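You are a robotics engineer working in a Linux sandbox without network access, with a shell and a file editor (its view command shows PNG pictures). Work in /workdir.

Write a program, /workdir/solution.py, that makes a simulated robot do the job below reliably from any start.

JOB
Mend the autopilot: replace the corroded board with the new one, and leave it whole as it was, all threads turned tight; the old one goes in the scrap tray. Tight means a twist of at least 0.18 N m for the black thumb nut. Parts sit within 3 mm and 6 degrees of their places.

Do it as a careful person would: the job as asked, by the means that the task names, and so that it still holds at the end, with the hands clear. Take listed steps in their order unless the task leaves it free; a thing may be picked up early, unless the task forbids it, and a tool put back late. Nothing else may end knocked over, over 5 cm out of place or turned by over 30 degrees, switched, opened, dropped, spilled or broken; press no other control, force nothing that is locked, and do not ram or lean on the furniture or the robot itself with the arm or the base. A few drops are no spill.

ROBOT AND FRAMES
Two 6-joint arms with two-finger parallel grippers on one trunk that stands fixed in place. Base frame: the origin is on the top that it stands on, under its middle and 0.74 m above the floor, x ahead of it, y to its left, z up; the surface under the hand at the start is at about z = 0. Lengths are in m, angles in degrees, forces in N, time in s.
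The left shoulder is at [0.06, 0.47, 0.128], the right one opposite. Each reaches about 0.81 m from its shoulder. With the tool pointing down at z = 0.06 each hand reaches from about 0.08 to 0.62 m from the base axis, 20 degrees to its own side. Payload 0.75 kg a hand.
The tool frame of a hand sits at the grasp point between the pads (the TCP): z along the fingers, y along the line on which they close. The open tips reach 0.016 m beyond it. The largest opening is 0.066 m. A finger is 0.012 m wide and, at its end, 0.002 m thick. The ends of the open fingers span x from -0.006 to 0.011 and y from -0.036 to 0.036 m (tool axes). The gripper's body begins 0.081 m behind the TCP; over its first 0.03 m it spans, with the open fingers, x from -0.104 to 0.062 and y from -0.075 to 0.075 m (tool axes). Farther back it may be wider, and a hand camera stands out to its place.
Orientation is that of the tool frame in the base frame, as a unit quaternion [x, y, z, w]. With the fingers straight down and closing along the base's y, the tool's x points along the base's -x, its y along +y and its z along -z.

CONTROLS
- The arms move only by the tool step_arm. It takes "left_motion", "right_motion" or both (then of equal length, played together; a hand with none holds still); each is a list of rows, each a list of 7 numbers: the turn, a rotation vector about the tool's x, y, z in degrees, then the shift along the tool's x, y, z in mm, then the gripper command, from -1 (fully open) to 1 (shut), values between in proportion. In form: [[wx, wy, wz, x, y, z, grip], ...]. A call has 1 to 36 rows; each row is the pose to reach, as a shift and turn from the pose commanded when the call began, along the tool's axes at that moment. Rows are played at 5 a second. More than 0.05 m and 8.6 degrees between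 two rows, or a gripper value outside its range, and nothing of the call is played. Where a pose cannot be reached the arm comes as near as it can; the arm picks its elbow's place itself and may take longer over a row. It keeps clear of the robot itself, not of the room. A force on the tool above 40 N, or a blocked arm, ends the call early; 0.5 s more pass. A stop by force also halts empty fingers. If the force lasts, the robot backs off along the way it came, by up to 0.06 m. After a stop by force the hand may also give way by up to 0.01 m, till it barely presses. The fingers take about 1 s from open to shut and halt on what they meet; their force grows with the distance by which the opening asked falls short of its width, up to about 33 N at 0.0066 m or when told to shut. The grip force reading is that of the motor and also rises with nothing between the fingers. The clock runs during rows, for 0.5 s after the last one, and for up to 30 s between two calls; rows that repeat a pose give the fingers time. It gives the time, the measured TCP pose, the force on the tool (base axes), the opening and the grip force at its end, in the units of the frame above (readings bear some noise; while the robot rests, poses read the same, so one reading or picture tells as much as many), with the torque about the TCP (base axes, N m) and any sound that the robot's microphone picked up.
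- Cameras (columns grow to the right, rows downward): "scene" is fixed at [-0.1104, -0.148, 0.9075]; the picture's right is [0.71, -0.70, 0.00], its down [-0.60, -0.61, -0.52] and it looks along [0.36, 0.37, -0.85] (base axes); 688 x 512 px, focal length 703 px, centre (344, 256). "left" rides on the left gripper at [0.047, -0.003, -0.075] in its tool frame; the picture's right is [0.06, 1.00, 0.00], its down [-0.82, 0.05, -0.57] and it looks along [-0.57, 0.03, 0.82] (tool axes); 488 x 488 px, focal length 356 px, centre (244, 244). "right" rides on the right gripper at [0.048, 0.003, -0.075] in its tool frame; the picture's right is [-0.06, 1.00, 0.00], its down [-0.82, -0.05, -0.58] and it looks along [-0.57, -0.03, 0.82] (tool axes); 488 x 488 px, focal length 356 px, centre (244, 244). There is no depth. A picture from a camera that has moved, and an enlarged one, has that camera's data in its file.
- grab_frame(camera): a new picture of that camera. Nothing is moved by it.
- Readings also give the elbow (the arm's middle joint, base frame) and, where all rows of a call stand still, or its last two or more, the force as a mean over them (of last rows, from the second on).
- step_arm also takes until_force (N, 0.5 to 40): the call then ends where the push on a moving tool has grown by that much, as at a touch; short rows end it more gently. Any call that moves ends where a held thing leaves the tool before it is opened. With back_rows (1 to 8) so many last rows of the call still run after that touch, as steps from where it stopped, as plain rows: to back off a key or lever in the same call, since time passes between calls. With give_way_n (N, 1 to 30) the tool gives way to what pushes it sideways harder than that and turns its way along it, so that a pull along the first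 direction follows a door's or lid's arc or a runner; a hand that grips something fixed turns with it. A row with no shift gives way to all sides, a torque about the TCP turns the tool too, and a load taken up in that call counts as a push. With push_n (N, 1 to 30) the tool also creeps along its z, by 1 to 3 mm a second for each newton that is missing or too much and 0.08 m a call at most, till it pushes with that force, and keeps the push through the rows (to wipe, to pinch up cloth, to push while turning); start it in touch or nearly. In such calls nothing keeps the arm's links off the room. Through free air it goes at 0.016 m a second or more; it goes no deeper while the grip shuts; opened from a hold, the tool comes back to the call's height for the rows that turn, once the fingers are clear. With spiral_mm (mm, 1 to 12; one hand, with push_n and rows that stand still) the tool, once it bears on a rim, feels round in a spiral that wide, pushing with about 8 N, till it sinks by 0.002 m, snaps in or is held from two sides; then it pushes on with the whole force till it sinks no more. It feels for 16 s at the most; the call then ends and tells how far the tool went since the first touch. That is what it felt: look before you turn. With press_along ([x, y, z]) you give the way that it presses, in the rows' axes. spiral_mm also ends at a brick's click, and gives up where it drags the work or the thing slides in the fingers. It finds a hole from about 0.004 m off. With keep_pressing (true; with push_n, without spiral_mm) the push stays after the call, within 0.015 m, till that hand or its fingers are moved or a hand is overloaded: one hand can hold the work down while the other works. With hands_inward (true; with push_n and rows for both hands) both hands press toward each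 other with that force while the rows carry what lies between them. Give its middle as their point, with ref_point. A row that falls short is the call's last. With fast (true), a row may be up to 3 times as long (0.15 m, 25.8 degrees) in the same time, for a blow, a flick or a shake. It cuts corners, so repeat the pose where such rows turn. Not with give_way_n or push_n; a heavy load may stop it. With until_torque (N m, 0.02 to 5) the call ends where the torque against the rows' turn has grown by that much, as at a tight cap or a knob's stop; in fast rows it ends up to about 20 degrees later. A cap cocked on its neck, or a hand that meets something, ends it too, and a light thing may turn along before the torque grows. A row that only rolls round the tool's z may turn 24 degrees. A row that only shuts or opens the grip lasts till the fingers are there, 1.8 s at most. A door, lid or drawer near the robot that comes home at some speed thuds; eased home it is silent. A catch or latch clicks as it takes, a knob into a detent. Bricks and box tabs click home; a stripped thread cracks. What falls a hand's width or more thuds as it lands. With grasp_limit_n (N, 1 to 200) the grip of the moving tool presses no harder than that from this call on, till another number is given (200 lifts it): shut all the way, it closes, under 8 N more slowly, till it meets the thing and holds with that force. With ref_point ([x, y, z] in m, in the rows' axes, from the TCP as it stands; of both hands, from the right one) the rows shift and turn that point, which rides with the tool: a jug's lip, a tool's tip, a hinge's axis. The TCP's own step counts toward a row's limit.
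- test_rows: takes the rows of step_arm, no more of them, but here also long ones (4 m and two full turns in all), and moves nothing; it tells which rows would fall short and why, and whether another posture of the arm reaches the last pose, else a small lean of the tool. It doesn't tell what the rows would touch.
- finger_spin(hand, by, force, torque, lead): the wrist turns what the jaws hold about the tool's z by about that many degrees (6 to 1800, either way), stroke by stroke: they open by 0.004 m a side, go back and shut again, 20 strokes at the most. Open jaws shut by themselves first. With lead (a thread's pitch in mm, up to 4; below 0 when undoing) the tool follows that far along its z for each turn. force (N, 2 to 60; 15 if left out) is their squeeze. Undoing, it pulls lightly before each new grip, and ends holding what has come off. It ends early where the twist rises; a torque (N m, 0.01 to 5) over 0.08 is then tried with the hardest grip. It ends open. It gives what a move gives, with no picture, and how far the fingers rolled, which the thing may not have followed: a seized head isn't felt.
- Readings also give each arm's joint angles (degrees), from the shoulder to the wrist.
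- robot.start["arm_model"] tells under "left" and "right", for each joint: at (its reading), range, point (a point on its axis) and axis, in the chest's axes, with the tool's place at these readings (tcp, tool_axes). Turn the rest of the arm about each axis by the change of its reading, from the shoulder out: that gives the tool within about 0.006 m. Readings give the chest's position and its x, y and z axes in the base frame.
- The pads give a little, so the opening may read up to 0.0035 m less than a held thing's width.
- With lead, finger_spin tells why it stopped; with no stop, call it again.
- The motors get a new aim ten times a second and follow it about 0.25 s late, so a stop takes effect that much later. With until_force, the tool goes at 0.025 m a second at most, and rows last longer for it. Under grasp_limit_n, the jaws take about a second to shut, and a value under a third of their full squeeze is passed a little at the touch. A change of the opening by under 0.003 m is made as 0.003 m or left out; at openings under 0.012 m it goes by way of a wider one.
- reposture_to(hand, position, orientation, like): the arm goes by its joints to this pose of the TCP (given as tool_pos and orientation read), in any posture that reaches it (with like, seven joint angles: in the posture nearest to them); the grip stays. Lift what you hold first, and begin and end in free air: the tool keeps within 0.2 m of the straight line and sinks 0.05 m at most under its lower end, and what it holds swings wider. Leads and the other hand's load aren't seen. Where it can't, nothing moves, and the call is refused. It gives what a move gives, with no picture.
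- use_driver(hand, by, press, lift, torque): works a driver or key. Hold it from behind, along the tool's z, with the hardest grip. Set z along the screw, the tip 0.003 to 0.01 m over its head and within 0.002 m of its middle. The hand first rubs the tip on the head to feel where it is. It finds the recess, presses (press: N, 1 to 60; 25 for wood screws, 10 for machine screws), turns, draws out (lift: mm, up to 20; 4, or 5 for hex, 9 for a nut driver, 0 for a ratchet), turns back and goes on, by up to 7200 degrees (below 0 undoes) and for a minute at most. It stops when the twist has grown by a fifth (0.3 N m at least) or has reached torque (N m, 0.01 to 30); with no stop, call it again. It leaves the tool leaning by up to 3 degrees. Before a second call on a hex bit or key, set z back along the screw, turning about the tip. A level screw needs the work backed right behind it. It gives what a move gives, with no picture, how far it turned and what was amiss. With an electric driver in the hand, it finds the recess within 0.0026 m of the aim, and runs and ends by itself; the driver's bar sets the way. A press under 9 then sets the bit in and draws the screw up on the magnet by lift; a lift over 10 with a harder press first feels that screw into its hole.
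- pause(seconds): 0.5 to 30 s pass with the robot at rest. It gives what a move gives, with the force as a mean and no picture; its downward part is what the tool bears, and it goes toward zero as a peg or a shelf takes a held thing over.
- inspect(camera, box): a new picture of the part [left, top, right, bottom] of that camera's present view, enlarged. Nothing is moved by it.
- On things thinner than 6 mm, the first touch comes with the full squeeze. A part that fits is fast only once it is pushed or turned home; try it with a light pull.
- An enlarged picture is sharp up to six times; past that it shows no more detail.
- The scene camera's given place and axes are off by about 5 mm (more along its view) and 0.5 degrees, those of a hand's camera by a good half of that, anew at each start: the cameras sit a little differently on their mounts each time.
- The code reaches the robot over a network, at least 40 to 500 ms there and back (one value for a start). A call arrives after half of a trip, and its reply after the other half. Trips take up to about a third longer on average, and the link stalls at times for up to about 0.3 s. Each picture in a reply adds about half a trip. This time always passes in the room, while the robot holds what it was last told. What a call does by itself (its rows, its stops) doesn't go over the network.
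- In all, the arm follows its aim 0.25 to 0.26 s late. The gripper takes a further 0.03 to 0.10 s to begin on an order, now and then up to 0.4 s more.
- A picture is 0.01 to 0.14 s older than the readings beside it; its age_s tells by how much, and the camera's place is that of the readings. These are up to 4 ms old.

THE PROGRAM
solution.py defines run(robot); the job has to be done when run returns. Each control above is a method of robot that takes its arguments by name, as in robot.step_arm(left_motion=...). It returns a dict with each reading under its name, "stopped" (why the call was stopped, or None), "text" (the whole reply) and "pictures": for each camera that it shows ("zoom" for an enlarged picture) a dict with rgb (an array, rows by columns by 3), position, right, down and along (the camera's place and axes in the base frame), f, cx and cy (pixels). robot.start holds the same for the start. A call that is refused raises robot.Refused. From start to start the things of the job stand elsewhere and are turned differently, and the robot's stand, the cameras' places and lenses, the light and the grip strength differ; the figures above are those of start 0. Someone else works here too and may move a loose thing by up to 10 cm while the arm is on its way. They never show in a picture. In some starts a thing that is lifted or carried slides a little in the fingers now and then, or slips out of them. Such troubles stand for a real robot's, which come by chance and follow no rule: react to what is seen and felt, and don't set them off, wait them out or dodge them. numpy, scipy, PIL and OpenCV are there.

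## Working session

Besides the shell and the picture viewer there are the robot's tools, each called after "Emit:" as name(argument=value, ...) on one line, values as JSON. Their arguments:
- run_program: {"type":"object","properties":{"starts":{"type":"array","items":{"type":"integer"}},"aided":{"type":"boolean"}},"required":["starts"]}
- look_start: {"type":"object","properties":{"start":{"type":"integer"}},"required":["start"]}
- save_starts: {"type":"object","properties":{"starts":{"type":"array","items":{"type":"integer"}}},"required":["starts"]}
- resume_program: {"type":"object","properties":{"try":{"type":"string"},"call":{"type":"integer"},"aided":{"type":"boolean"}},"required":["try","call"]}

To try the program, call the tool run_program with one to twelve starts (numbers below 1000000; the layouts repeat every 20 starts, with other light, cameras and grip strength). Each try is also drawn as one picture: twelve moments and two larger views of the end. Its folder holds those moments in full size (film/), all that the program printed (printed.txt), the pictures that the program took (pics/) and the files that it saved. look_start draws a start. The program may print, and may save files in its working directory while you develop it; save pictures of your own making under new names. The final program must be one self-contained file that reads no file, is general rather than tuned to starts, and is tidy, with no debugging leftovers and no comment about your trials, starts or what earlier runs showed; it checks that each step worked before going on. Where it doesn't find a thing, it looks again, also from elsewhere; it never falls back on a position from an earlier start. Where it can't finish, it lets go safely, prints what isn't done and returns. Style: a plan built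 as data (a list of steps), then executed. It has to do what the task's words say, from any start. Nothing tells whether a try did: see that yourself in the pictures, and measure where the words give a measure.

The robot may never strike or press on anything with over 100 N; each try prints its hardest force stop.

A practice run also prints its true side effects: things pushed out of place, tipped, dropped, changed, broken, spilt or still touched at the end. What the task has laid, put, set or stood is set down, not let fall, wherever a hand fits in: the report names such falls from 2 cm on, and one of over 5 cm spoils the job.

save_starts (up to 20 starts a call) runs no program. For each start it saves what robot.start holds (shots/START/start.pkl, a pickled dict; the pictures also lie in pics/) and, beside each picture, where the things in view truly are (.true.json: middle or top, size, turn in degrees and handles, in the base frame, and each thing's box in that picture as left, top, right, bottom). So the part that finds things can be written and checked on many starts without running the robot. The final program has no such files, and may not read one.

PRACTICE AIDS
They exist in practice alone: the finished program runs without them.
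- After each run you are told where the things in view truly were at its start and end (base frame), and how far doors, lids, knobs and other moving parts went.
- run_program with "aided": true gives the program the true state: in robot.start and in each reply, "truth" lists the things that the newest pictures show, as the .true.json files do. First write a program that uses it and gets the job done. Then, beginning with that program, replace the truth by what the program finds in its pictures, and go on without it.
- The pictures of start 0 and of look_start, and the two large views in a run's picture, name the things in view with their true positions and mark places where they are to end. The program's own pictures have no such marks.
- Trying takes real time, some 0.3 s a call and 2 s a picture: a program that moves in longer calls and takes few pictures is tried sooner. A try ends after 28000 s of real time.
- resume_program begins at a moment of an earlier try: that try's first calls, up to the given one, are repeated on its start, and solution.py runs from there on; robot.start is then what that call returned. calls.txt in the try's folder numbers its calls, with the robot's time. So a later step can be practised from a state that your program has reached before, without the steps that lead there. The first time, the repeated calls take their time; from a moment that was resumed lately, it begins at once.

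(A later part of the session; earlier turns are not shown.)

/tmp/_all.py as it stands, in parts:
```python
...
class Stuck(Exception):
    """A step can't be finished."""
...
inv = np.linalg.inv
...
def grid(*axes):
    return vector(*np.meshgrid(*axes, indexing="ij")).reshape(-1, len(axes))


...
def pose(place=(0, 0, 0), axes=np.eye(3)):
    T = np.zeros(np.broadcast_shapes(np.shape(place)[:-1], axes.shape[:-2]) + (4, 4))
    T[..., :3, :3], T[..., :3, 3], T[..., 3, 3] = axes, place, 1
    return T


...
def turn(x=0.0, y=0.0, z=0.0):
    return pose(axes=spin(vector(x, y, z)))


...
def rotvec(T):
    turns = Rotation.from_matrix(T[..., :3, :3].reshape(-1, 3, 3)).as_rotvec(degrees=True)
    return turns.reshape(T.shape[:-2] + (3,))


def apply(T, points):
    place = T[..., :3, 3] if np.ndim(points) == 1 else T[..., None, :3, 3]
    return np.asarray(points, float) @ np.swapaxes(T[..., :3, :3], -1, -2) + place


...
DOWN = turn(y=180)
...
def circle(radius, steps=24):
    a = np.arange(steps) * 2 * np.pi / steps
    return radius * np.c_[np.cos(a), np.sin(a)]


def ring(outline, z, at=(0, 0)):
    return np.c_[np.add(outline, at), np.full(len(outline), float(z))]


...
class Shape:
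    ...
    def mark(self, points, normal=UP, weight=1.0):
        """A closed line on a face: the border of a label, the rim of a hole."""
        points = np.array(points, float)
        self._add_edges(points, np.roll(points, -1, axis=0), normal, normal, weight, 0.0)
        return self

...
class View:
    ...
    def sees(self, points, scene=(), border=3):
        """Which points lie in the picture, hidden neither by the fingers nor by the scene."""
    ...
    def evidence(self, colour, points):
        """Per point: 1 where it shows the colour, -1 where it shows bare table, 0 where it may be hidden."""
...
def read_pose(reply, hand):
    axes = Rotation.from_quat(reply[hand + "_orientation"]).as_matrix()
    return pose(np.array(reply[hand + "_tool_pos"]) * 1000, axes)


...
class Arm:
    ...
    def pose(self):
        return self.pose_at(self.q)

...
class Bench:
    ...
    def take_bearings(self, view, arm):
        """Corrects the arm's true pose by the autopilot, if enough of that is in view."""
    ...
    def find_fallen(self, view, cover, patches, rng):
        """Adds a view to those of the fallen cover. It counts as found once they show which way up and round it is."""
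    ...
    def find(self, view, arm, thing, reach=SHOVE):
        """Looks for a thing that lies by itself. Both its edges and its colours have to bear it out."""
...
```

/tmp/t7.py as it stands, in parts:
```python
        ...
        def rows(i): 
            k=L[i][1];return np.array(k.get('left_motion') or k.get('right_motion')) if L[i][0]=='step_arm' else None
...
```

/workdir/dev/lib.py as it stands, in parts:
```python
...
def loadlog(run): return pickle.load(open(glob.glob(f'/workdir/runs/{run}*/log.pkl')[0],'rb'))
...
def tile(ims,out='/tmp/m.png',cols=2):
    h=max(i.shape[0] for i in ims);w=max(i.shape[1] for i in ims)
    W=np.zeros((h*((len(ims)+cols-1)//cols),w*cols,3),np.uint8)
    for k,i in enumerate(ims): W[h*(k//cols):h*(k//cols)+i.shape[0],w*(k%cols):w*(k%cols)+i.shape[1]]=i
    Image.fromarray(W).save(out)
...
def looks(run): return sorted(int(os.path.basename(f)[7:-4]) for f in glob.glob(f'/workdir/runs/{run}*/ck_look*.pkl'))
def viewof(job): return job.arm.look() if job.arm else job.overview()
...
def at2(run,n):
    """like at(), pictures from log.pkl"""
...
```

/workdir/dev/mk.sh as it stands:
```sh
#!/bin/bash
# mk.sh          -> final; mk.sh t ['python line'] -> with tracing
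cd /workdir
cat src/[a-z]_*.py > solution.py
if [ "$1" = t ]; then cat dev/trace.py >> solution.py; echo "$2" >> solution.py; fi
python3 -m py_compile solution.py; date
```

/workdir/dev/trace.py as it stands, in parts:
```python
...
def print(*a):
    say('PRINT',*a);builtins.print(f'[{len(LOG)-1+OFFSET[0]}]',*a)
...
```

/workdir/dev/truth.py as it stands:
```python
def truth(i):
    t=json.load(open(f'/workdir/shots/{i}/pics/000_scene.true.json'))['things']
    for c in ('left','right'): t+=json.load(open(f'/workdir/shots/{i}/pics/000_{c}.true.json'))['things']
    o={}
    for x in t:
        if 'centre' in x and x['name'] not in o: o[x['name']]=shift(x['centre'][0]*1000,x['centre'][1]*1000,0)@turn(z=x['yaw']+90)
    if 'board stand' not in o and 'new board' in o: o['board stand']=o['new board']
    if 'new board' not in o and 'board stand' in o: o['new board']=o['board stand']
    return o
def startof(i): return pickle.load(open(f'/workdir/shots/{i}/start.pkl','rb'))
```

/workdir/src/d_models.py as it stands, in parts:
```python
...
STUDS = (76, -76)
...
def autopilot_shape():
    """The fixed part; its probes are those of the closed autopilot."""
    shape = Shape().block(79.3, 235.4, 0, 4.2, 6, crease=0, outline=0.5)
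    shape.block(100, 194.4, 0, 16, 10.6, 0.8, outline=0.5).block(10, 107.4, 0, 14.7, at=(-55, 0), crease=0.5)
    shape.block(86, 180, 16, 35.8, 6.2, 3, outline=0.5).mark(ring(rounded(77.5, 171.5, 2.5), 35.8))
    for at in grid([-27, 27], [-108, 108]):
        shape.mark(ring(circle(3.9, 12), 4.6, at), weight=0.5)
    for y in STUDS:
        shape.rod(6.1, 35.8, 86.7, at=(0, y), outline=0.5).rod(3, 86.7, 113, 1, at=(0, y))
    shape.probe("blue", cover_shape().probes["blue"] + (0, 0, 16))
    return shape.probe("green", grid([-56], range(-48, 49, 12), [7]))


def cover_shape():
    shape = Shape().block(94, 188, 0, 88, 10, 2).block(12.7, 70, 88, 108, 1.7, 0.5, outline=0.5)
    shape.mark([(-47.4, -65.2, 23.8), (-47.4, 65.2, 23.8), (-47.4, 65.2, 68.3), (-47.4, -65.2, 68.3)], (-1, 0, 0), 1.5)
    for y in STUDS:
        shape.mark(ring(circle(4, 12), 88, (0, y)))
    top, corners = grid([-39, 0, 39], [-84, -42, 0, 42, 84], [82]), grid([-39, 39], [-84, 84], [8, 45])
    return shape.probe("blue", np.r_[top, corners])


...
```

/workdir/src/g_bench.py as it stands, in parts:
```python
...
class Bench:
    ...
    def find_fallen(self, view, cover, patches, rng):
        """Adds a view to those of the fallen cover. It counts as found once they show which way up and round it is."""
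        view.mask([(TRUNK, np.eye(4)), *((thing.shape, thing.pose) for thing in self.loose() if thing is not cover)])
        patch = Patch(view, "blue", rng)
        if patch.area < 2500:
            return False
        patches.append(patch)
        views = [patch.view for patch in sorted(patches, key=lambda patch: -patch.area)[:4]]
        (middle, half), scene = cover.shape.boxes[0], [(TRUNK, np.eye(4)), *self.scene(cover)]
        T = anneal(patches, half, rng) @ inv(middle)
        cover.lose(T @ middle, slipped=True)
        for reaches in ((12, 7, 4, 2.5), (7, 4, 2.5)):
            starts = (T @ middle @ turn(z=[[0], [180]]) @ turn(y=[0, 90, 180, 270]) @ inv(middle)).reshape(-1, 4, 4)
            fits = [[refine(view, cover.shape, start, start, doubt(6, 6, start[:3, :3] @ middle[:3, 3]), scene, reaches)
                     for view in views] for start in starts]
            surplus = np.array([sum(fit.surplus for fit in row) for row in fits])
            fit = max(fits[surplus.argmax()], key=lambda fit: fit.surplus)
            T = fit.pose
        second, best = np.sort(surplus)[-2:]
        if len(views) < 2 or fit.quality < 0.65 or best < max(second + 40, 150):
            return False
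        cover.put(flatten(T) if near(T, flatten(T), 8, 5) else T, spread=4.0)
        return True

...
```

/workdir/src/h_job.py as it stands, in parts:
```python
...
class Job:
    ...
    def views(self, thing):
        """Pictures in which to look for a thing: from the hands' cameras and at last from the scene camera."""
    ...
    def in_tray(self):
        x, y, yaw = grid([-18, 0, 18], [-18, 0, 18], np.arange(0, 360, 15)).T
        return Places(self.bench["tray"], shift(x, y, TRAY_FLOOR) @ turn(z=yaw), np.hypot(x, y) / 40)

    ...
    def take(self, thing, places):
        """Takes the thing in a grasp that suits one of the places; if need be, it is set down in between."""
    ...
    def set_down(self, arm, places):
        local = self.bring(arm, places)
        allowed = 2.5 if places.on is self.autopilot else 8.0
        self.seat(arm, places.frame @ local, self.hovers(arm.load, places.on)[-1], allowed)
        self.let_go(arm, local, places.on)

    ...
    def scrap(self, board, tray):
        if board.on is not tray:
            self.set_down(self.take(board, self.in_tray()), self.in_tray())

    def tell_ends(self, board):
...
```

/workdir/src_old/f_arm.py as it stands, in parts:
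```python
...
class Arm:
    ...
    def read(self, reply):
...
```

View /tmp/m.png

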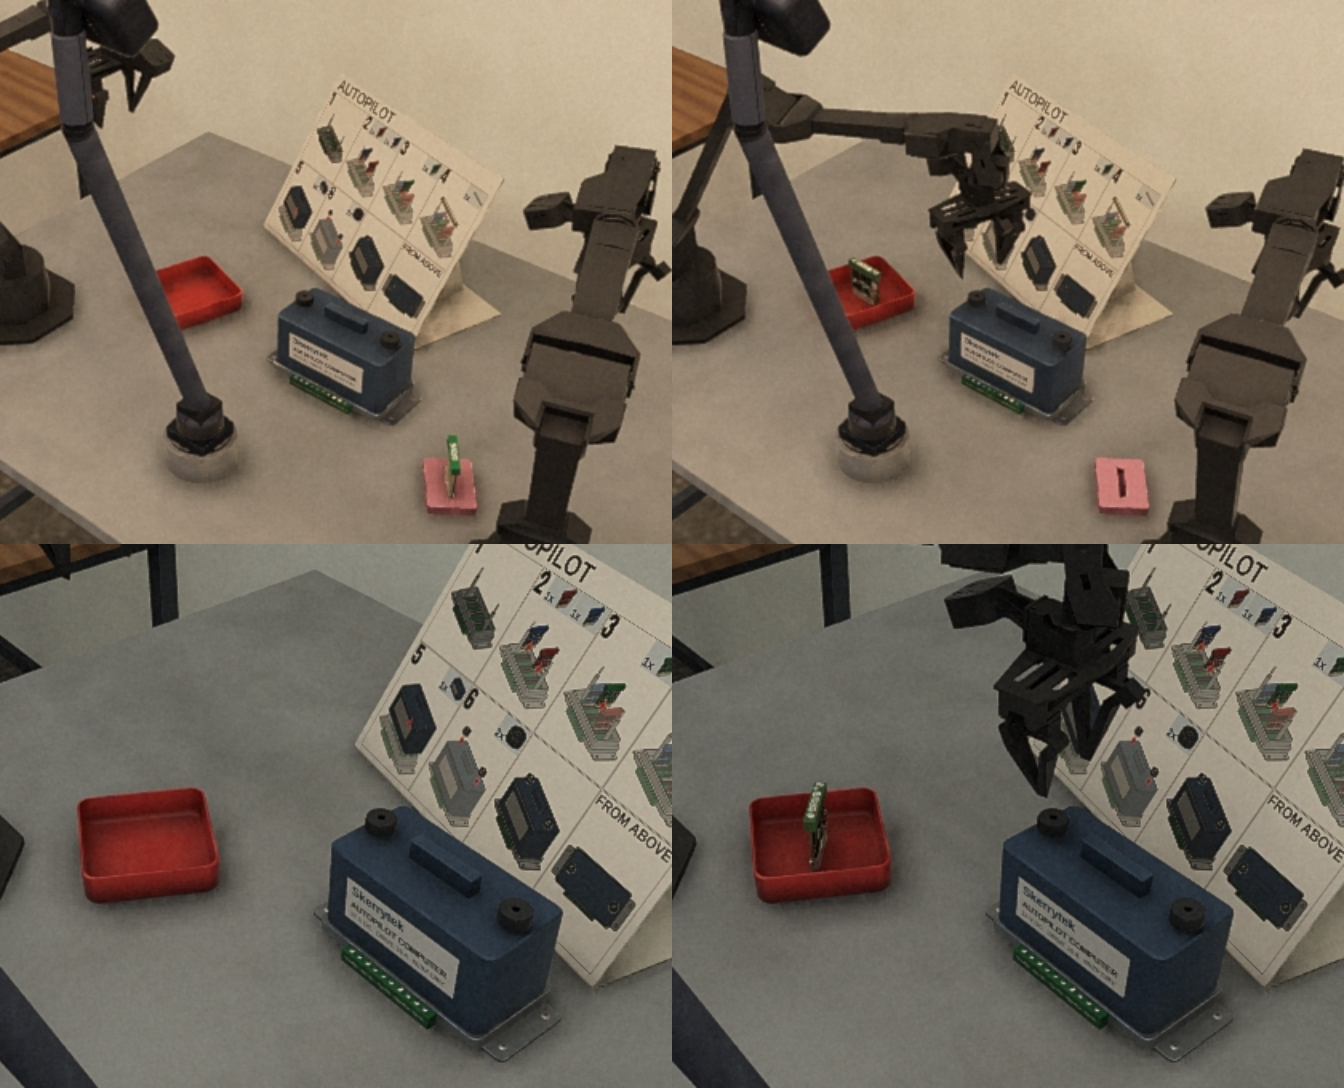

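```bash
cd /workdir && cat > /tmp/t1.py <<'EOF'
exec(open('/workdir/dev/lib.py').read())
import re
for run in ('037_start203','034_start146','035_start165','037_start204','037_start205'):
    if not os.path.exists(f'runs/{run}/log.pkl'): print(run,'no log');continue
    L=loadlog(run);tr=open(f'runs/{run}/trace.txt').read()
    n=int(re.search(r'\[(\d+)\] STEP 9',tr).group(1));print(run)
    for k in range(n-8,n+1):
        name,kw,r=L[k]
        if name!='step_arm':
            print(k,name,[(t['centre'],t['tilt']) for t in r.get('truth',[]) if 'corroded' in t['name']]);continue
        h='left' if 'left_motion' in kw else 'right';rows=np.array(kw[h+'_motion']);T=read_pose(r,h)
        print(k,len(rows),rows[-1],T[:3,3],rotvec(T@DOWN),r[h+'_opening'],r[h+'_ft_force'],[l[:30] for l in r['text'].split('\n') if l.startswith(('heard','stopped'))])
EOF
OMP_NUM_THREADS=1 python3 /tmp/t1.py
```

```text
037_start203
190 3 [-0.5   0.16  0.13  7.62  0.05 23.11  1.  ] [148.9 261.1 118. ] [ -19.87   -6.38 -137.19] 0.0107 [0.0, -0.8, 1.9] []
191 grab_frame [([0.15, 0.261, 0.075], 1)]
192 6 [ 0.82  0.1   1.01 -0.63  3.23 -6.82  1.  ] [152.  259.2 124.2] [ -20.1    -5.36 -138.33] 0.0107 [-0.2, -0.3, 1.9] []
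193 13 [-0.07  0.07 -0.3  14.51  0.95 47.96  1.  ] [152.4 258.7  80.1] [ -20.22   -5.65 -137.8 ] 0.011 [-1.9, -0.3, 2.8] ['stopped in row 13 (left hand):']
194 5 [-0. -0. -0.  0.  0. -0.  1.] [152.4 258.7  80.2] [ -20.22   -5.65 -137.8 ] 0.011 [-2.6, 1.5, 1.6] []
195 1 [ 0.    0.    0.    0.    0.    0.   -0.09] [152.8 259.3  80. ] [ -20.07   -5.5  -137.96] 0.036 [-1.4, 2.0, -0.6] []
196 9 [ -0.91   0.07   0.21 -16.82   0.29 -63.12  -0.09] [152.3 260.6 141.3] [ -19.94   -5.65 -138.08] 0.036 [-0.3, -0.3, -2.9] []
197 1 [ 0.  0.  0.  0.  0.  0. -1.] [152.8 260.6 141.6] [ -19.76   -5.65 -137.74] 0.0658 [0.5, 0.8, -3.6] []
198 grab_frame [([0.141, 0.276, 0.01], 90)]
034_start146
169 32 [ 32.46   5.03 120.29 101.52 232.32  32.42   1.  ] [215.4 223.1 116.7] [ -14.97   -7.98 -121.87] 0.0109 [-0.3, -1.3, 1.9] []
170 1 [-0.22  0.18  0.2  -0.45 -0.44  0.46  1.  ] [216.2 222.8 116.4] [ -14.83   -8.26 -121.87] 0.0109 [0.2, -0.4, 2.0] []
171 grab_frame []
172 14 [ 0.25  0.14  1.19 13.79 -0.51 49.28  1.  ] [217.  222.6  71.6] [ -14.62   -8.58 -123.16] 0.0109 [-1.1, 1.2, -0.1] ['stopped in row 14 (left hand):']
173 5 [-0.77 -0.18  0.39 -3.18  1.43 -4.03  1.  ] [216.7 222.3  72.5] [ -14.48   -8.72 -123.01] 0.0109 [1.1, -1.2, -3.0] []
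174 1 [ 0.    0.    0.    0.    0.    0.   -0.09] [217.  222.2  72.9] [ -14.34   -8.86 -123.17] 0.036 [1.6, -3.0, -1.5] []
175 8 [ -1.44   0.06  -0.61 -14.33   3.81 -64.92  -0.09] [218.1 222.4 136.4] [ -13.9    -9.97 -122.89] 0.036 [0.7, 0.0, -4.0] []
176 1 [ 0.  0.  0.  0.  0.  0. -1.] [218.7 222.6 138.5] [ -13.6   -10.23 -122.38] 0.066 [1.6, 1.2, -2.0] []
177 grab_frame []
035_start165
149 12 [  1.28  -0.64  -0.63 -25.16   3.3  -88.64   1.  ] [367.2 155.9 167.9] [  3.22 -14.13   0.92] 0.0108 [0.1, -0.5, -4.0] ['heard: pop']
150 29 [ 27.52   3.35  98.38 127.01 214.32  42.51   1.  ] [253.6 368.6 113.5] [-12.7   -6.94 -99.92] 0.0108 [0.8, -0.9, 2.0] []
151 grab_frame []
152 13 [ 0.5  -0.17  0.39 11.8   1.15 48.59  1.  ] [253.1 367.9  70.1] [ -13.51   -7.21 -100.44] 0.0108 [-0.8, -0.6, 0.8] ['stopped in row 12 (left hand):']
153 5 [-0.79 -0.01  0.34 -2.09  2.43 -3.84  1.  ] [251.  369.8  71. ] [ -13.5    -6.42 -100.3 ] 0.0108 [0.1, 1.0, -3.3] []
154 1 [ 0.    0.    0.    0.    0.    0.   -0.09] [251.4 369.6  71.8] [ -13.5    -6.42 -100.37] 0.036 [-0.6, 1.0, -2.5] []
155 8 [ -0.6    0.79  -0.85 -11.56  -1.38 -64.94  -0.09] [253.3 371.8 136.2] [ -12.57   -6.28 -100.02] 0.036 [-0.2, 0.4, -3.8] []
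156 1 [ 0.  0.  0.  0.  0.  0. -1.] [253.5 371.7 136.5] [-12.56  -6.41 -99.85] 0.066 [-0.1, 0.2, -3.2] []
157 grab_frame []
037_start204
192 12 [  1.62  -1.06   0.21 -21.31  -0.74 -91.85   1.  ] [362.7  51.7 162.2] [  2.41 -15.06  -5.29] 0.0108 [0.2, 0.6, -4.1] ['heard: pop']
193 24 [-14.09   1.64 -43.38 149.93 272.23  30.92   1.  ] [252.9 333.  118.3] [  7.86 -14.66  39.42] 0.0108 [1.9, 0.0, 2.2] []
194 grab_frame [([0.249, 0.329, 0.084], 0)]
195 14 [ 0.13  0.3   0.17 15.03  2.04 49.9   1.  ] [251.9 335.5  71.2] [  7.39 -15.13  39.3 ] 0.0108 [-0.9, 1.1, 2.1] ['stopped in row 14 (left hand):']
196 5 [-0. -0.  0.  0.  0.  0.  1.] [251.8 335.7  71.3] [  7.51 -15.13  39.3 ] 0.0108 [-1.8, 1.8, 0.7] []
197 1 [ 0.    0.    0.    0.    0.    0.   -0.09] [251.7 335.9  71.3] [  7.63 -15.02  39.3 ] 0.036 [-1.4, 1.3, -0.8] []
198 8 [  0.62  -0.06  -0.64 -20.05   0.2  -62.01  -0.09] [252.2 337.5 131.6] [  7.86 -14.9   39.77] 0.036 [-1.2, 0.0, -3.2] []
199 1 [ 0.  0.  0.  0.  0.  0. -1.] [252.1 337.7 132. ] [  7.86 -14.9   39.77] 0.066 [0.4, 0.2, -2.1] []
200 grab_frame [([0.247, 0.333, 0.037], 0)]
037_start205
173 12 [  1.42  -1.08  -0.56 -27.08   4.73 -91.06   1.  ] [368.8 155.4 170.9] [  2.87 -14.94   0.92] 0.0108 [-0.6, 0.6, -3.4] ['heard: pop']
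174 28 [ 28.09   4.2   97.93 128.71 217.44  40.99   1.  ] [253.5 371.8 115.5] [-12.82  -6.67 -99.83] 0.0108 [1.0, -1.1, 2.9] []
175 grab_frame [([0.254, 0.368, 0.081], 0)]
176 13 [ 0.2  -0.61  0.81 11.36  0.5  48.37  1.  ] [253.4 371.6  71.6] [ -13.63   -7.6  -100.42] 0.0108 [-1.4, -0.3, 0.6] ['stopped in row 13 (left hand):']
177 5 [ 0. -0.  0. -0.  0.  0.  1.] [253.1 371.6  71.7] [ -13.63   -7.47 -100.42] 0.0108 [-1.7, -0.5, 0.4] []
178 1 [ 0.    0.    0.    0.    0.    0.   -0.09] [253.  371.2  71.8] [ -13.9    -7.6  -100.56] 0.036 [1.0, -1.1, 0.0] []
179 8 [ -1.2    0.17  -0.51 -13.64   0.33 -63.64  -0.09] [254.  373.5 131.9] [ -13.09   -7.86 -100.03] 0.036 [0.9, 0.1, -2.9] []
180 1 [ 0.  0.  0.  0.  0.  0. -1.] [254.4 373.9 132.5] [-12.95  -7.98 -99.71] 0.066 [0.8, 0.9, -2.7] []
181 grab_frame [([0.253, 0.369, 0.037], 0)]
```

```bash
cd /workdir && cat > /tmp/t1.py <<'EOF'
exec(open('/workdir/dev/lib.py').read())
import re
ims=[]
for d in sorted(glob.glob('runs/03[3457]_start*')):
    run=os.path.basename(d)
    tr=open(f'runs/{run}/trace.txt').read();m=re.search(r'\[(\d+)\] STEP 9',tr)
    if not m or not os.path.exists(d+'/log.pkl'): continue
    n=int(m.group(1))
    try: job=at2(run,n)
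    except Exception as e: print(run,e);continue
    v=viewof(job);tray=job.bench['tray'];job.bench.find(v,job.arm,tray)
    P=apply(tray.pose,grid(range(-60,61,4),range(-60,61,4),[20]));e=v.evidence('green',P)
    print(run,(e>0).sum(),v.sees(P).sum(),end=' | ')
    if run[-3:] in('203','146','165','204','205','150'): ims.append(v.tone.astype(np.uint8))
tile(ims,cols=3)
EOF
OMP_NUM_THREADS=1 python3 /tmp/t1.py
```

```text
033_start130 33 486 | 033_start131 26 352 | 033_start132 36 552 | 033_start133 30 464 | 033_start134 42 587 | 033_start135 44 629 | 033_start136 47 593 | 033_start137 37 596 | 033_start138 29 549 | 033_start139 8 122 | 033_start140 47 653 | 033_start141 36 553 | 034_start142 33 485 | 034_start143 37 608 | 034_start144 40 623 | 034_start145 36 568 | 034_start146 83 643 | 034_start147 12 83 | 034_start148 37 554 | 034_start149 43 630 | 034_start150 35 496 | 034_start151 23 361 | 034_start152 21 550 | 034_start153 34 476 | 035_start154 29 571 | 035_start155 21 557 | 035_start156 30 558 | 035_start157 42 643 | 035_start158 39 578 | 035_start159 16 163 | 035_start160 49 641 | 035_start161 37 567 | 035_start162 33 474 | 035_start163 33 623 | 035_start164 36 535 | 035_start165 51 579 | 037_start200 49 610 | 037_start201 37 630 | 037_start203 83 652 | 037_start204 42 582 | 037_start205 33 639 | 037_start207 11 84 | 037_start208 48 626 | 037_start209 42 612 | 037_start210 37 466 | 037_start211 18 264 | 
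```

View /tmp/m.png

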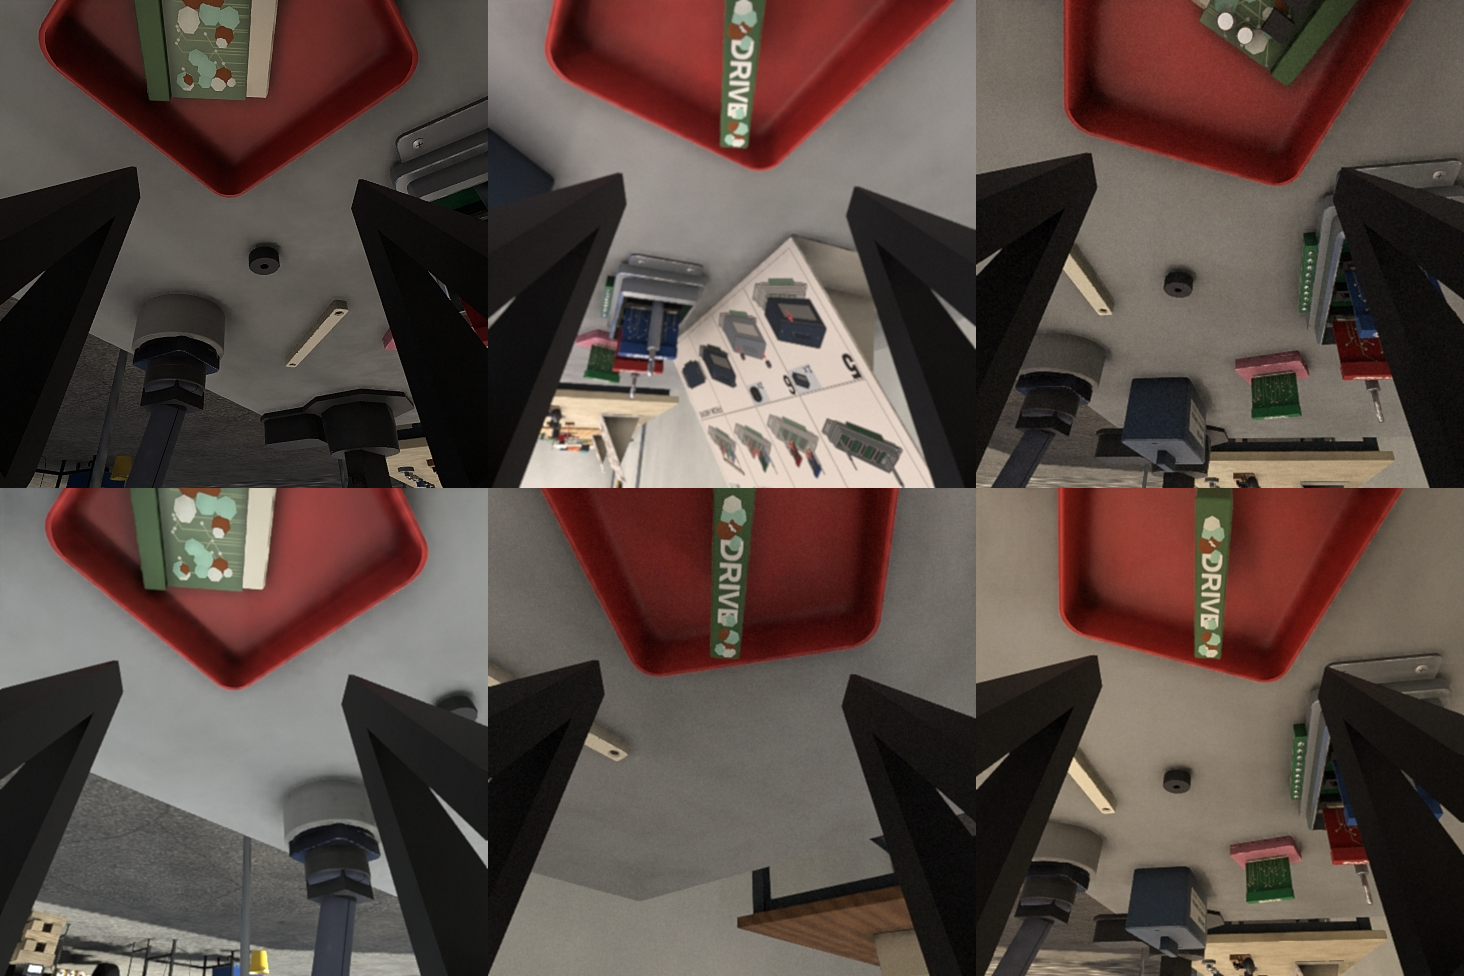

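```bash
cd /workdir && python3 - <<'EOF'
p='src/d_models.py';s=open(p).read()
old=s[s.index("    shape.mark([(-47.4, -65.2, 23.8)"):s.index("    for y in STUDS:\n        shape.mark(ring(circle(4, 12), 88")]
new="""    label = [(47.4, -65.2, 23.8), (47.4, 65.2, 23.8), (47.4, 65.2, 68.3), (47.4, -65.2, 68.3)]
    for side in (-1, 1):
        shape.mark(np.multiply(label, (side, 1, 1)), (side, 0, 0), 1.5)
"""
open(p,'w').write(s.replace(old,new))
p='src/g_bench.py';s=open(p).read()
old="(T @ middle @ turn(z=[[0], [180]]) @ turn(y=[0, 90, 180, 270]) @ inv(middle)).reshape(-1, 4, 4)"
assert old in s
s=s.replace(old,"T @ middle @ turn(y=[0, 90, 180, 270]) @ inv(middle)")
s=s.replace("once they show which way up and round it is","once they show which way up it is")
open(p,'w').write(s)
p='src/h_job.py';s=open(p).read()
old="""            self.set_down(self.take(board, self.in_tray()), self.in_tray())
"""
new=old+"""        inside = grid(range(-56, 57, 4), range(-56, 57, 4), [20])
        for view, arm, reach in self.views(tray):
            found = self.bench.find(view, arm, tray, reach)
            if found and np.sum(view.evidence("green", apply(tray.pose, inside)) > 0) > 8:
                return
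        raise Stuck(f"the {board.name} isn't seen in the tray")
"""
assert old in s;open(p,'w').write(s.replace(old,new))
EOF
cat > /tmp/t1.py <<'EOF'
exec(open('/workdir/dev/lib.py').read())
run='037_start206';L=loadlog(run);ims=[]
ns=[n for n in looks(run) if n>114][:12]
for n in ns: ims.append(cv2.resize(list(L[n][2]['pictures'].values())[0]['rgb'],(360,360)))
tile(ims,cols=4);print(ns)
EOF
OMP_NUM_THREADS=1 python3 /tmp/t1.py; grep "fallen [TF]" runs/037_start206/trace.txt | head -14 | cut -c1-150
```

```text
[117, 119, 121, 124, 127, 130, 133, 136, 139, 142, 145, 147]
[117]   fallen False [] [411.1 124.1   0. ] up [0. 0. 1.] 
[119]   fallen False [] [411.1 124.1   0. ] up [0. 0. 1.] 
[121]   fallen False [] [411.1 124.1   0. ] up [0. 0. 1.] 
[124]   fallen False [] [411.1 124.1   0. ] up [0. 0. 1.] 
[127]   fallen False [] [411.1 124.1   0. ] up [0. 0. 1.] 
[130]   fallen False [] [411.1 124.1   0. ] up [0. 0. 1.] 
[133]   fallen False [] [411.1 124.1   0. ] up [0. 0. 1.] 
[136]   fallen False [] [411.1 124.1   0. ] up [0. 0. 1.] 
[139]   fallen False [] [411.1 124.1   0. ] up [0. 0. 1.] 
[142]   fallen False [] [411.1 124.1   0. ] up [0. 0. 1.] 
[145]   fallen False [] [411.1 124.1   0. ] up [0. 0. 1.] 
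[147]   fallen False [] [411.1 124.1   0. ] up [0. 0. 1.] 
[149]   fallen False [] [411.1 124.1   0. ] up [0. 0. 1.] 
[151]   fallen False [] [411.1 124.1   0. ] up [0. 0. 1.] 
```

View /tmp/m.png

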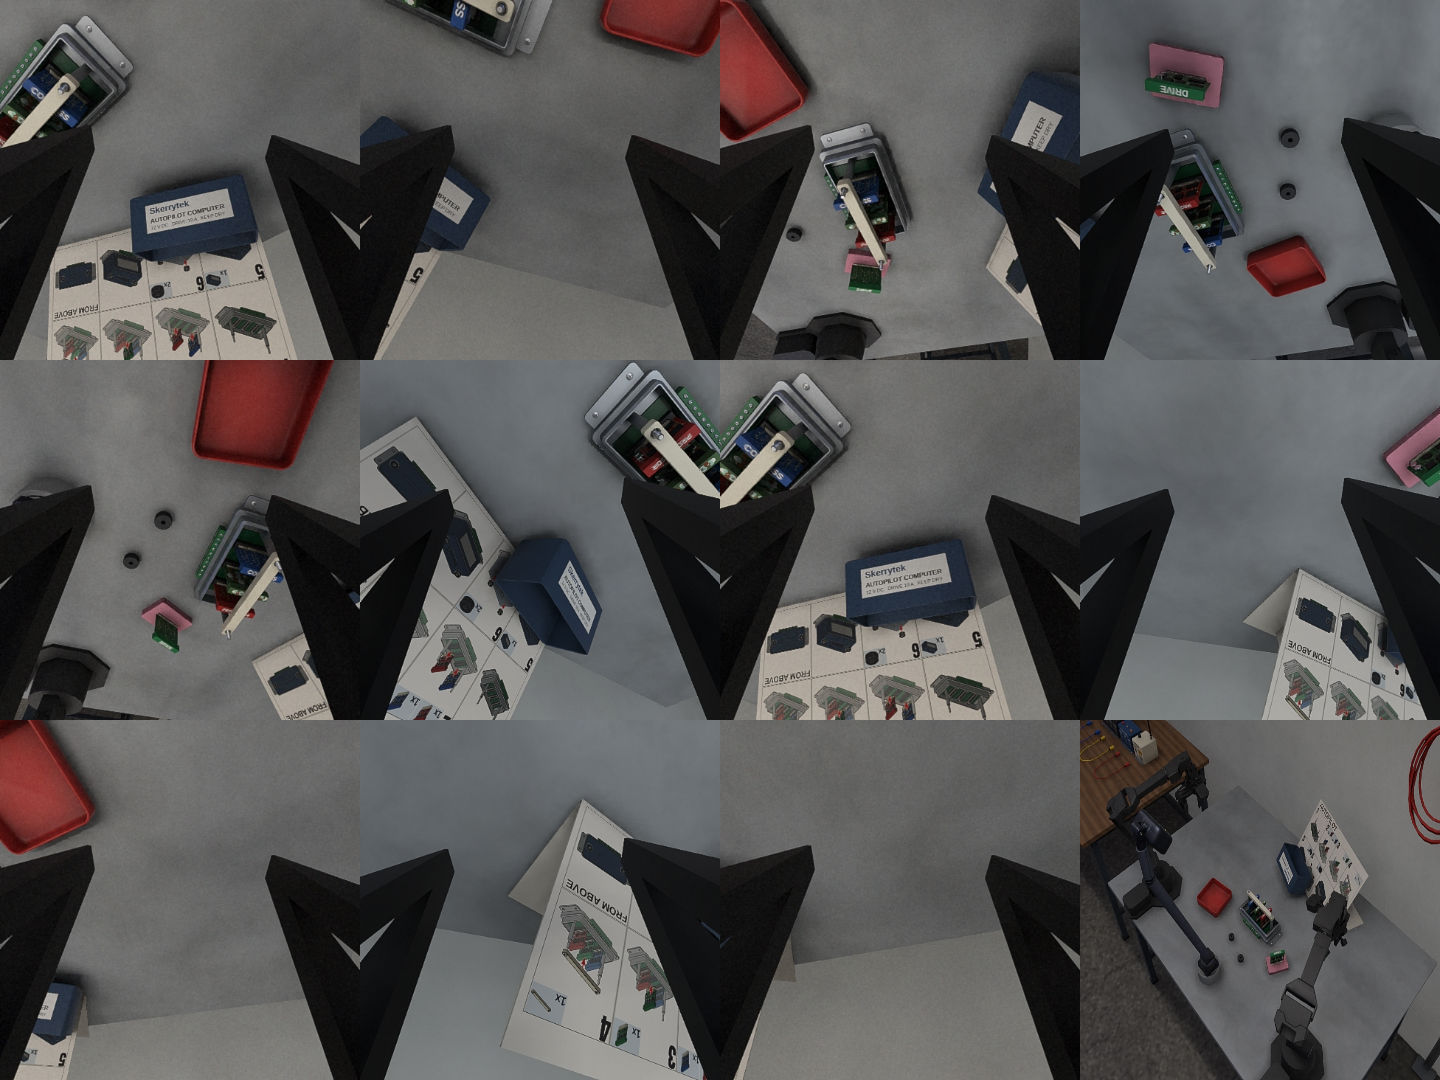

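```bash
cd /workdir && cat > /tmp/t1.py <<'EOF'
exec(open('/workdir/dev/lib.py').read())
import re
for d in sorted(glob.glob('runs/03[67]_start*'))[int(sys.argv[1])::2]:
    run=os.path.basename(d);tr=open(d+'/trace.txt').read()
    ns=[int(n) for n in re.findall(r'\[(\d+)\]   fallen [TF]',tr)][:9];patches=[];rng=np.random.default_rng(0);out=[]
    for n in ns:
        job=at2(run,n);v=viewof(job);c=job.bench['cover']
        if job.arm: job.bench.take_bearings(v,job.arm)
        ok=job.bench.find_fallen(v,c,patches,rng);out.append(int(ok))
        if ok:
            t=[t for t in job.truth if 'cover' in t['name']][0]
            out+=[apply(c.pose,(0,0,54))-np.array(t['centre'])*1000-job.off,round(np.degrees(np.arccos(c.pose[2,2]))),t['tilt']];break
    print(run,len(ns),out,flush=True)
EOF
OMP_NUM_THREADS=1 python3 /tmp/t1.py 0 > /tmp/o0.txt 2>&1 & OMP_NUM_THREADS=1 python3 /tmp/t1.py 1 > /tmp/o1.txt 2>&1; wait; sort /tmp/o[01].txt
```

```text
036_start200 0 []
036_start201 0 []
036_start202 2 [0, 1, array([-0.8 , -0.33,  1.26]), 98, 98]
036_start203 3 [0, 0, 1, array([-1.27, -0.64, -1.85]), 49, 48]
036_start204 5 [0, 0, 0, 0, 1, array([-0.45, -0.64, -0.53]), 152, 152]
036_start205 2 [0, 1, array([-0.67, -0.61,  0.75]), 32, 32]
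036_start206 2 [0, 1, array([ 0.88, -1.07, -1.62]), 90, 90]
036_start207 6 [0, 0, 0, 0, 0, 1, array([-0.05, -0.7 ,  1.25]), 150, 152]
036_start208 2 [0, 1, array([ 1.52, -0.53,  0.34]), 33, 33]
036_start209 8 [0, 0, 0, 0, 0, 0, 0, 1, array([ 0.85, -2.64, -1.15]), 152, 152]
036_start210 0 []
036_start211 2 [0, 1, array([ 0.52, -0.81, -0.44]), 93, 93]
037_start200 2 [0, 1, array([ 0.09, -2.63, -7.39]), 151, 152]
037_start201 3 [0, 0, 1, array([-0.19,  1.04,  0.55]), 90, 90]
037_start203 3 [0, 1, array([ 7.46,  1.96, -2.57]), 146, 152]
037_start204 3 [0, 1, array([-1.01, -0.4 ,  0.55]), 152, 152]
037_start205 0 []
037_start206 9 [0, 0, 0, 0, 0, 0, 0, 0, 0]
037_start207 2 [0, 1, array([-0.74,  0.5 ,  0.  ]), 0, 0]
037_start208 2 [0, 1, array([ 1.24,  0.92, -0.96]), 152, 152]
037_start209 2 [0, 1, array([ 0.72, -2.62, -0.55]), 106, 107]
037_start210 4 [0, 1, array([-0.43,  0.26,  0.01]), 40, 40]
037_start211 2 [0, 1, array([ 0.21,  0.94, -0.48]), 90, 90]
```

```bash
cd /workdir && grep -l "slipped" runs/0{2[5-7],3[1-5],37}_start*/printed.txt | while read f; do d=$(dirname $f); grep -q FORCED $d/trace.txt 2>/dev/null && [ $(grep -c slipped $f) -lt 2 ] && continue; echo "== $d"; grep -B1 -A1 slipped $f | tr '\n' '|'; echo; [ -f $d/trace.txt ] && grep -A8 "PRINT.*slipped" $d/trace.txt | grep "fallen\|find" | head -3 | cut -c1-170; done
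```

```text
== runs/025_start103
put the cover back|  the cover slipped out of the fingers|screw the right nut on tight|
== runs/026_start112
put the bar back|  the bar slipped out of the fingers|put the cover back|
== runs/027_start12315
lift off the cover|  the cover slipped out of the fingers|lift off the bar|
== runs/027_start6709
lift off the bar|  the bar slipped out of the fingers|pick out the corroded board|
== runs/027_start8911
  the cover isn't where it was|  the cover slipped out of the fingers|screw the right nut on tight|
== runs/031_start620
[114]   the cover slipped out of the fingers|
[120]   fallen back cover True 0.72,0.70/248 autopilot [-2.7 -0.1 15.8] [-0.   1.7 -0.3] 
== runs/031_start923
[138]   the bar slipped out of the fingers|[333]   the left nut hasn't caught its thread|--|[390]   the left nut hasn't caught its thread|[392]   the left nut slipped out of the fingers|[406]   the fingers missed the left nut|
[144]   fallen back bar False 
[144]   find bar right True 0.68,0.58/101 0.60,0.25/90 agr 1.00 [ 398.7 -359.1    0. ] 0 moved [-1.9 -0.2  0.4] 
[398]   fallen back left nut False 0.27,0.24/9 0.30,0.26/10
== runs/032_start200
[118]   the cover slipped out of the fingers|[151]   the bar slipped out of the fingers|
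[121]   fallen back cover True 0.86,0.77/298 autopilot [-0.1  0.5 15.4] [0.3 0.  0.3] err [-0.   0.2 -0.6] yaw -1 tilt 0
[154]   fallen back bar True 0.91,0.87/186 autopilot [ 0.2 -0.  86.4] [-0.4 -0.4  0.1] err [ 0.2  0.  -0.6] yaw -0 tilt 0
== runs/032_start202
[151]   the right nut doesn't come off|[191]   the cover slipped out of the fingers|[211]   the bar slipped out of the fingers|
[194]   fallen back cover False 0.25,0.22/65 0.42,0.35/134
[194]   find cover left False 0.11,0.09/30
[196]   fallen back cover False 0.39,0.28/123 0.34,0.14/116
== runs/032_start203
[111]   the cover slipped out of the fingers|[128]   the cover slipped out of the fingers|[137]   the autopilot can't be made out|
[114]   fallen back cover True 0.83,0.79/350 autopilot [ 1.   1.2 28.6] [-0.1  9.5 -0.3] err [ 0.9  1.3 -1.1] yaw 0 tilt 9
[131]   fallen back cover False 0.50,0.44/218 0.48,0.46/216
[131]   find cover left True 0.44,0.32/108 0.56,0.38/197 0.56,0.40/197 0.46,0.09/136 agr 0.48 [330.5   4.    0. ] 0 moved [-16.4 -53.4  -0.6] err [ 13.1  -2.5 -29. ] yaw 
== runs/032_start207
[117]   the cover slipped out of the fingers|[134]   the bar slipped out of the fingers|
[120]   fallen back cover False 0.28,0.27/49 0.28,0.25/60
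[120]   find cover left True 0.26,0.16/65 0.67,0.51/132 0.67,0.51/130 0.22,0.17/50 agr 0.73 [116.3  55.6   0. ] -11 moved [-101.4  -42.2  -11.1] err [-0.4 -0.4 -0. ] yaw 
[137]   fallen back bar False 0.50,0.49/70 0.47,0.42/72
== runs/032_start208
[116]   the cover slipped out of the fingers|[135]   the bar slipped out of the fingers|
[119]   fallen back cover False 
[119]   find cover right False 0.34,0.12/125 0.40,0.36/144 0.24,0.23/81 0.18,0.17/64
[121]   fallen back cover False 0.31,0.29/64 0.32,0.30/70
== runs/032_start209
[115]   the cover slipped out of the fingers|[141]   the bar slipped out of the fingers|
[118]   fallen back cover False 0.40,0.34/71 0.34,0.29/63
[118]   find cover right False 0.24,0.04/54
[120]   fallen back cover False 0.35,0.33/84 0.41,0.38/96
== runs/032_start210
[117]   the cover slipped out of the fingers|[144]   the bar slipped out of the fingers|
[120]   fallen back cover False 0.48,0.41/163 0.44,0.38/155
[120]   find cover left False 0.27,0.20/91
[122]   fallen back cover False 0.54,0.28/155 0.40,0.35/113
== runs/032_start211
[114]   the cover slipped out of the fingers|[148]   the bar slipped out of the fingers|
[117]   fallen back cover True 0.65,0.47/144 autopilot [-1.9 -3.3 26.3] [ -1.6 -11.   -0.1] err [-0.2 -0.9 -1.7] yaw -0 tilt 13
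[154]   fallen back bar True 0.87,0.82/154 autopilot [-1.   0.  87.2] [0.6 5.9 0.1] err [-0.4 -0.   0.2] yaw -0 tilt 0
== runs/033_start139
[50]   the left nut slipped out of the fingers|
[56]   fallen back left nut False 
[56]   find left nut right True 0.87,0.75/29 agr 1.00 [189.4 -29.9   0. ] 120 moved [0.2 0.5 0.1] 
== runs/033_start140
[113]   the cover slipped out of the fingers|
[116]   fallen back cover True 0.87,0.83/247 autopilot [ 0.6  0.3 16.4] [ 0.1 -0.3  0.1] 
== runs/034_start146
[130]   the bar slipped out of the fingers|
[136]   fallen back bar True 0.84,0.77/140 autopilot [-0.8  0.  87. ] [ 0.5 -0.4  0.3] 
== runs/035_start156
[111]   the cover slipped out of the fingers|
[117]   fallen back cover False 
[117]   find cover right True 0.80,0.79/221 agr 1.00 [ 466.2 -357.1    0. ] -48 moved [ 4.4  1.1 -2.6] 
== runs/037_start210
[119]   the cover slipped out of the fingers|[215]   the bar isn't where it was|[254]   the cover slipped out of the fingers|
[122]   fallen back cover False 0.27,0.23/97 0.28,0.26/111
[122]   fallen False [29192] [332.4  -1.4   0. ] up [0. 0. 1.] 
[124]   fallen back cover False 0.37,0.27/121
```

```bash
cd /workdir && grep -h "FORCED" runs/032*/trace.txt | grep -v cover | cut -c1-170; for d in runs/032*; do echo $d $(tail -1 $d/trace.txt | cut -c1-100); done; for s in 026_start112 027_start6709; do grep -n "left the tool\|slip" runs/$s/calls.txt | head; done; head -5 runs/026_start112/calls.txt | cut -c1-200
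```

```text
[150] FORCED drop bar row 4 at [399.2  76.4 181.1] ('retaining bar', [0.36, 0.05, 0.093], -90.0, 0)
[210] FORCED drop bar row 5 at [317.5  57.8 158. ] ('retaining bar', [0.184, -0.024, 0.006], -63.0, 180)
[133] FORCED drop bar row 4 at [ 215.7 -152.3  198.8] ('retaining bar', [0.188, -0.238, 0.028], -89.0, 15)
[134] FORCED drop bar row 3 at [252.4 111.6 208.9] ('retaining bar', [0.188, 0.076, 0.006], -97.0, 0)
[140] FORCED drop bar row 2 at [319.7  -6.2 206.7] ('retaining bar', [0.319, 0.0, 0.092], -97.0, 0)
[143] FORCED drop bar row 6 at [ 281.4 -108.5  154.8] ('retaining bar', [0.276, -0.089, 0.008], -93.0, 90)
[147] FORCED drop bar row 4 at [229.3 -14.8 166.6] ('retaining bar', [0.26, -0.05, 0.093], -90.0, 0)
runs/032_start200 [172] DONE 413.4 wall 534
runs/032_start201 [180] PRINT STOPPED the cover is nowhere to be seen
runs/032_start202 [219] DONE 521.9 wall 629
runs/032_start203 [145] PRINT STOPPED 3 tries have failed
runs/032_start204 [160] PRINT STOPPED the cover is nowhere to be seen
runs/032_start205 [183] PRINT STOPPED the cover is nowhere to be seen
runs/032_start206 [182] PRINT STOPPED the cover is nowhere to be seen
runs/032_start207 [137] DONE 328.5 wall 429
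runs/032_start208 [138] DONE 345.3 wall 430
runs/032_start209 [163] DONE 383.3 wall 485
runs/032_start210 [150] DONE 377.1 wall 476
runs/032_start211 [170] DONE 383.0 wall 502
1 11.2 s step_arm
2 16.9 s step_arm
3 17.2 s grab_frame
4 19.5 s grab_frame
5 20.7 s grab_frame
```

```bash
cd /workdir && bash dev/mk.sh t 'DROP={"bar":1};ROWS=(3,10);UNTIL=11;TRIES=5'
```

```text
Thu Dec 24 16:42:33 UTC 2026
```

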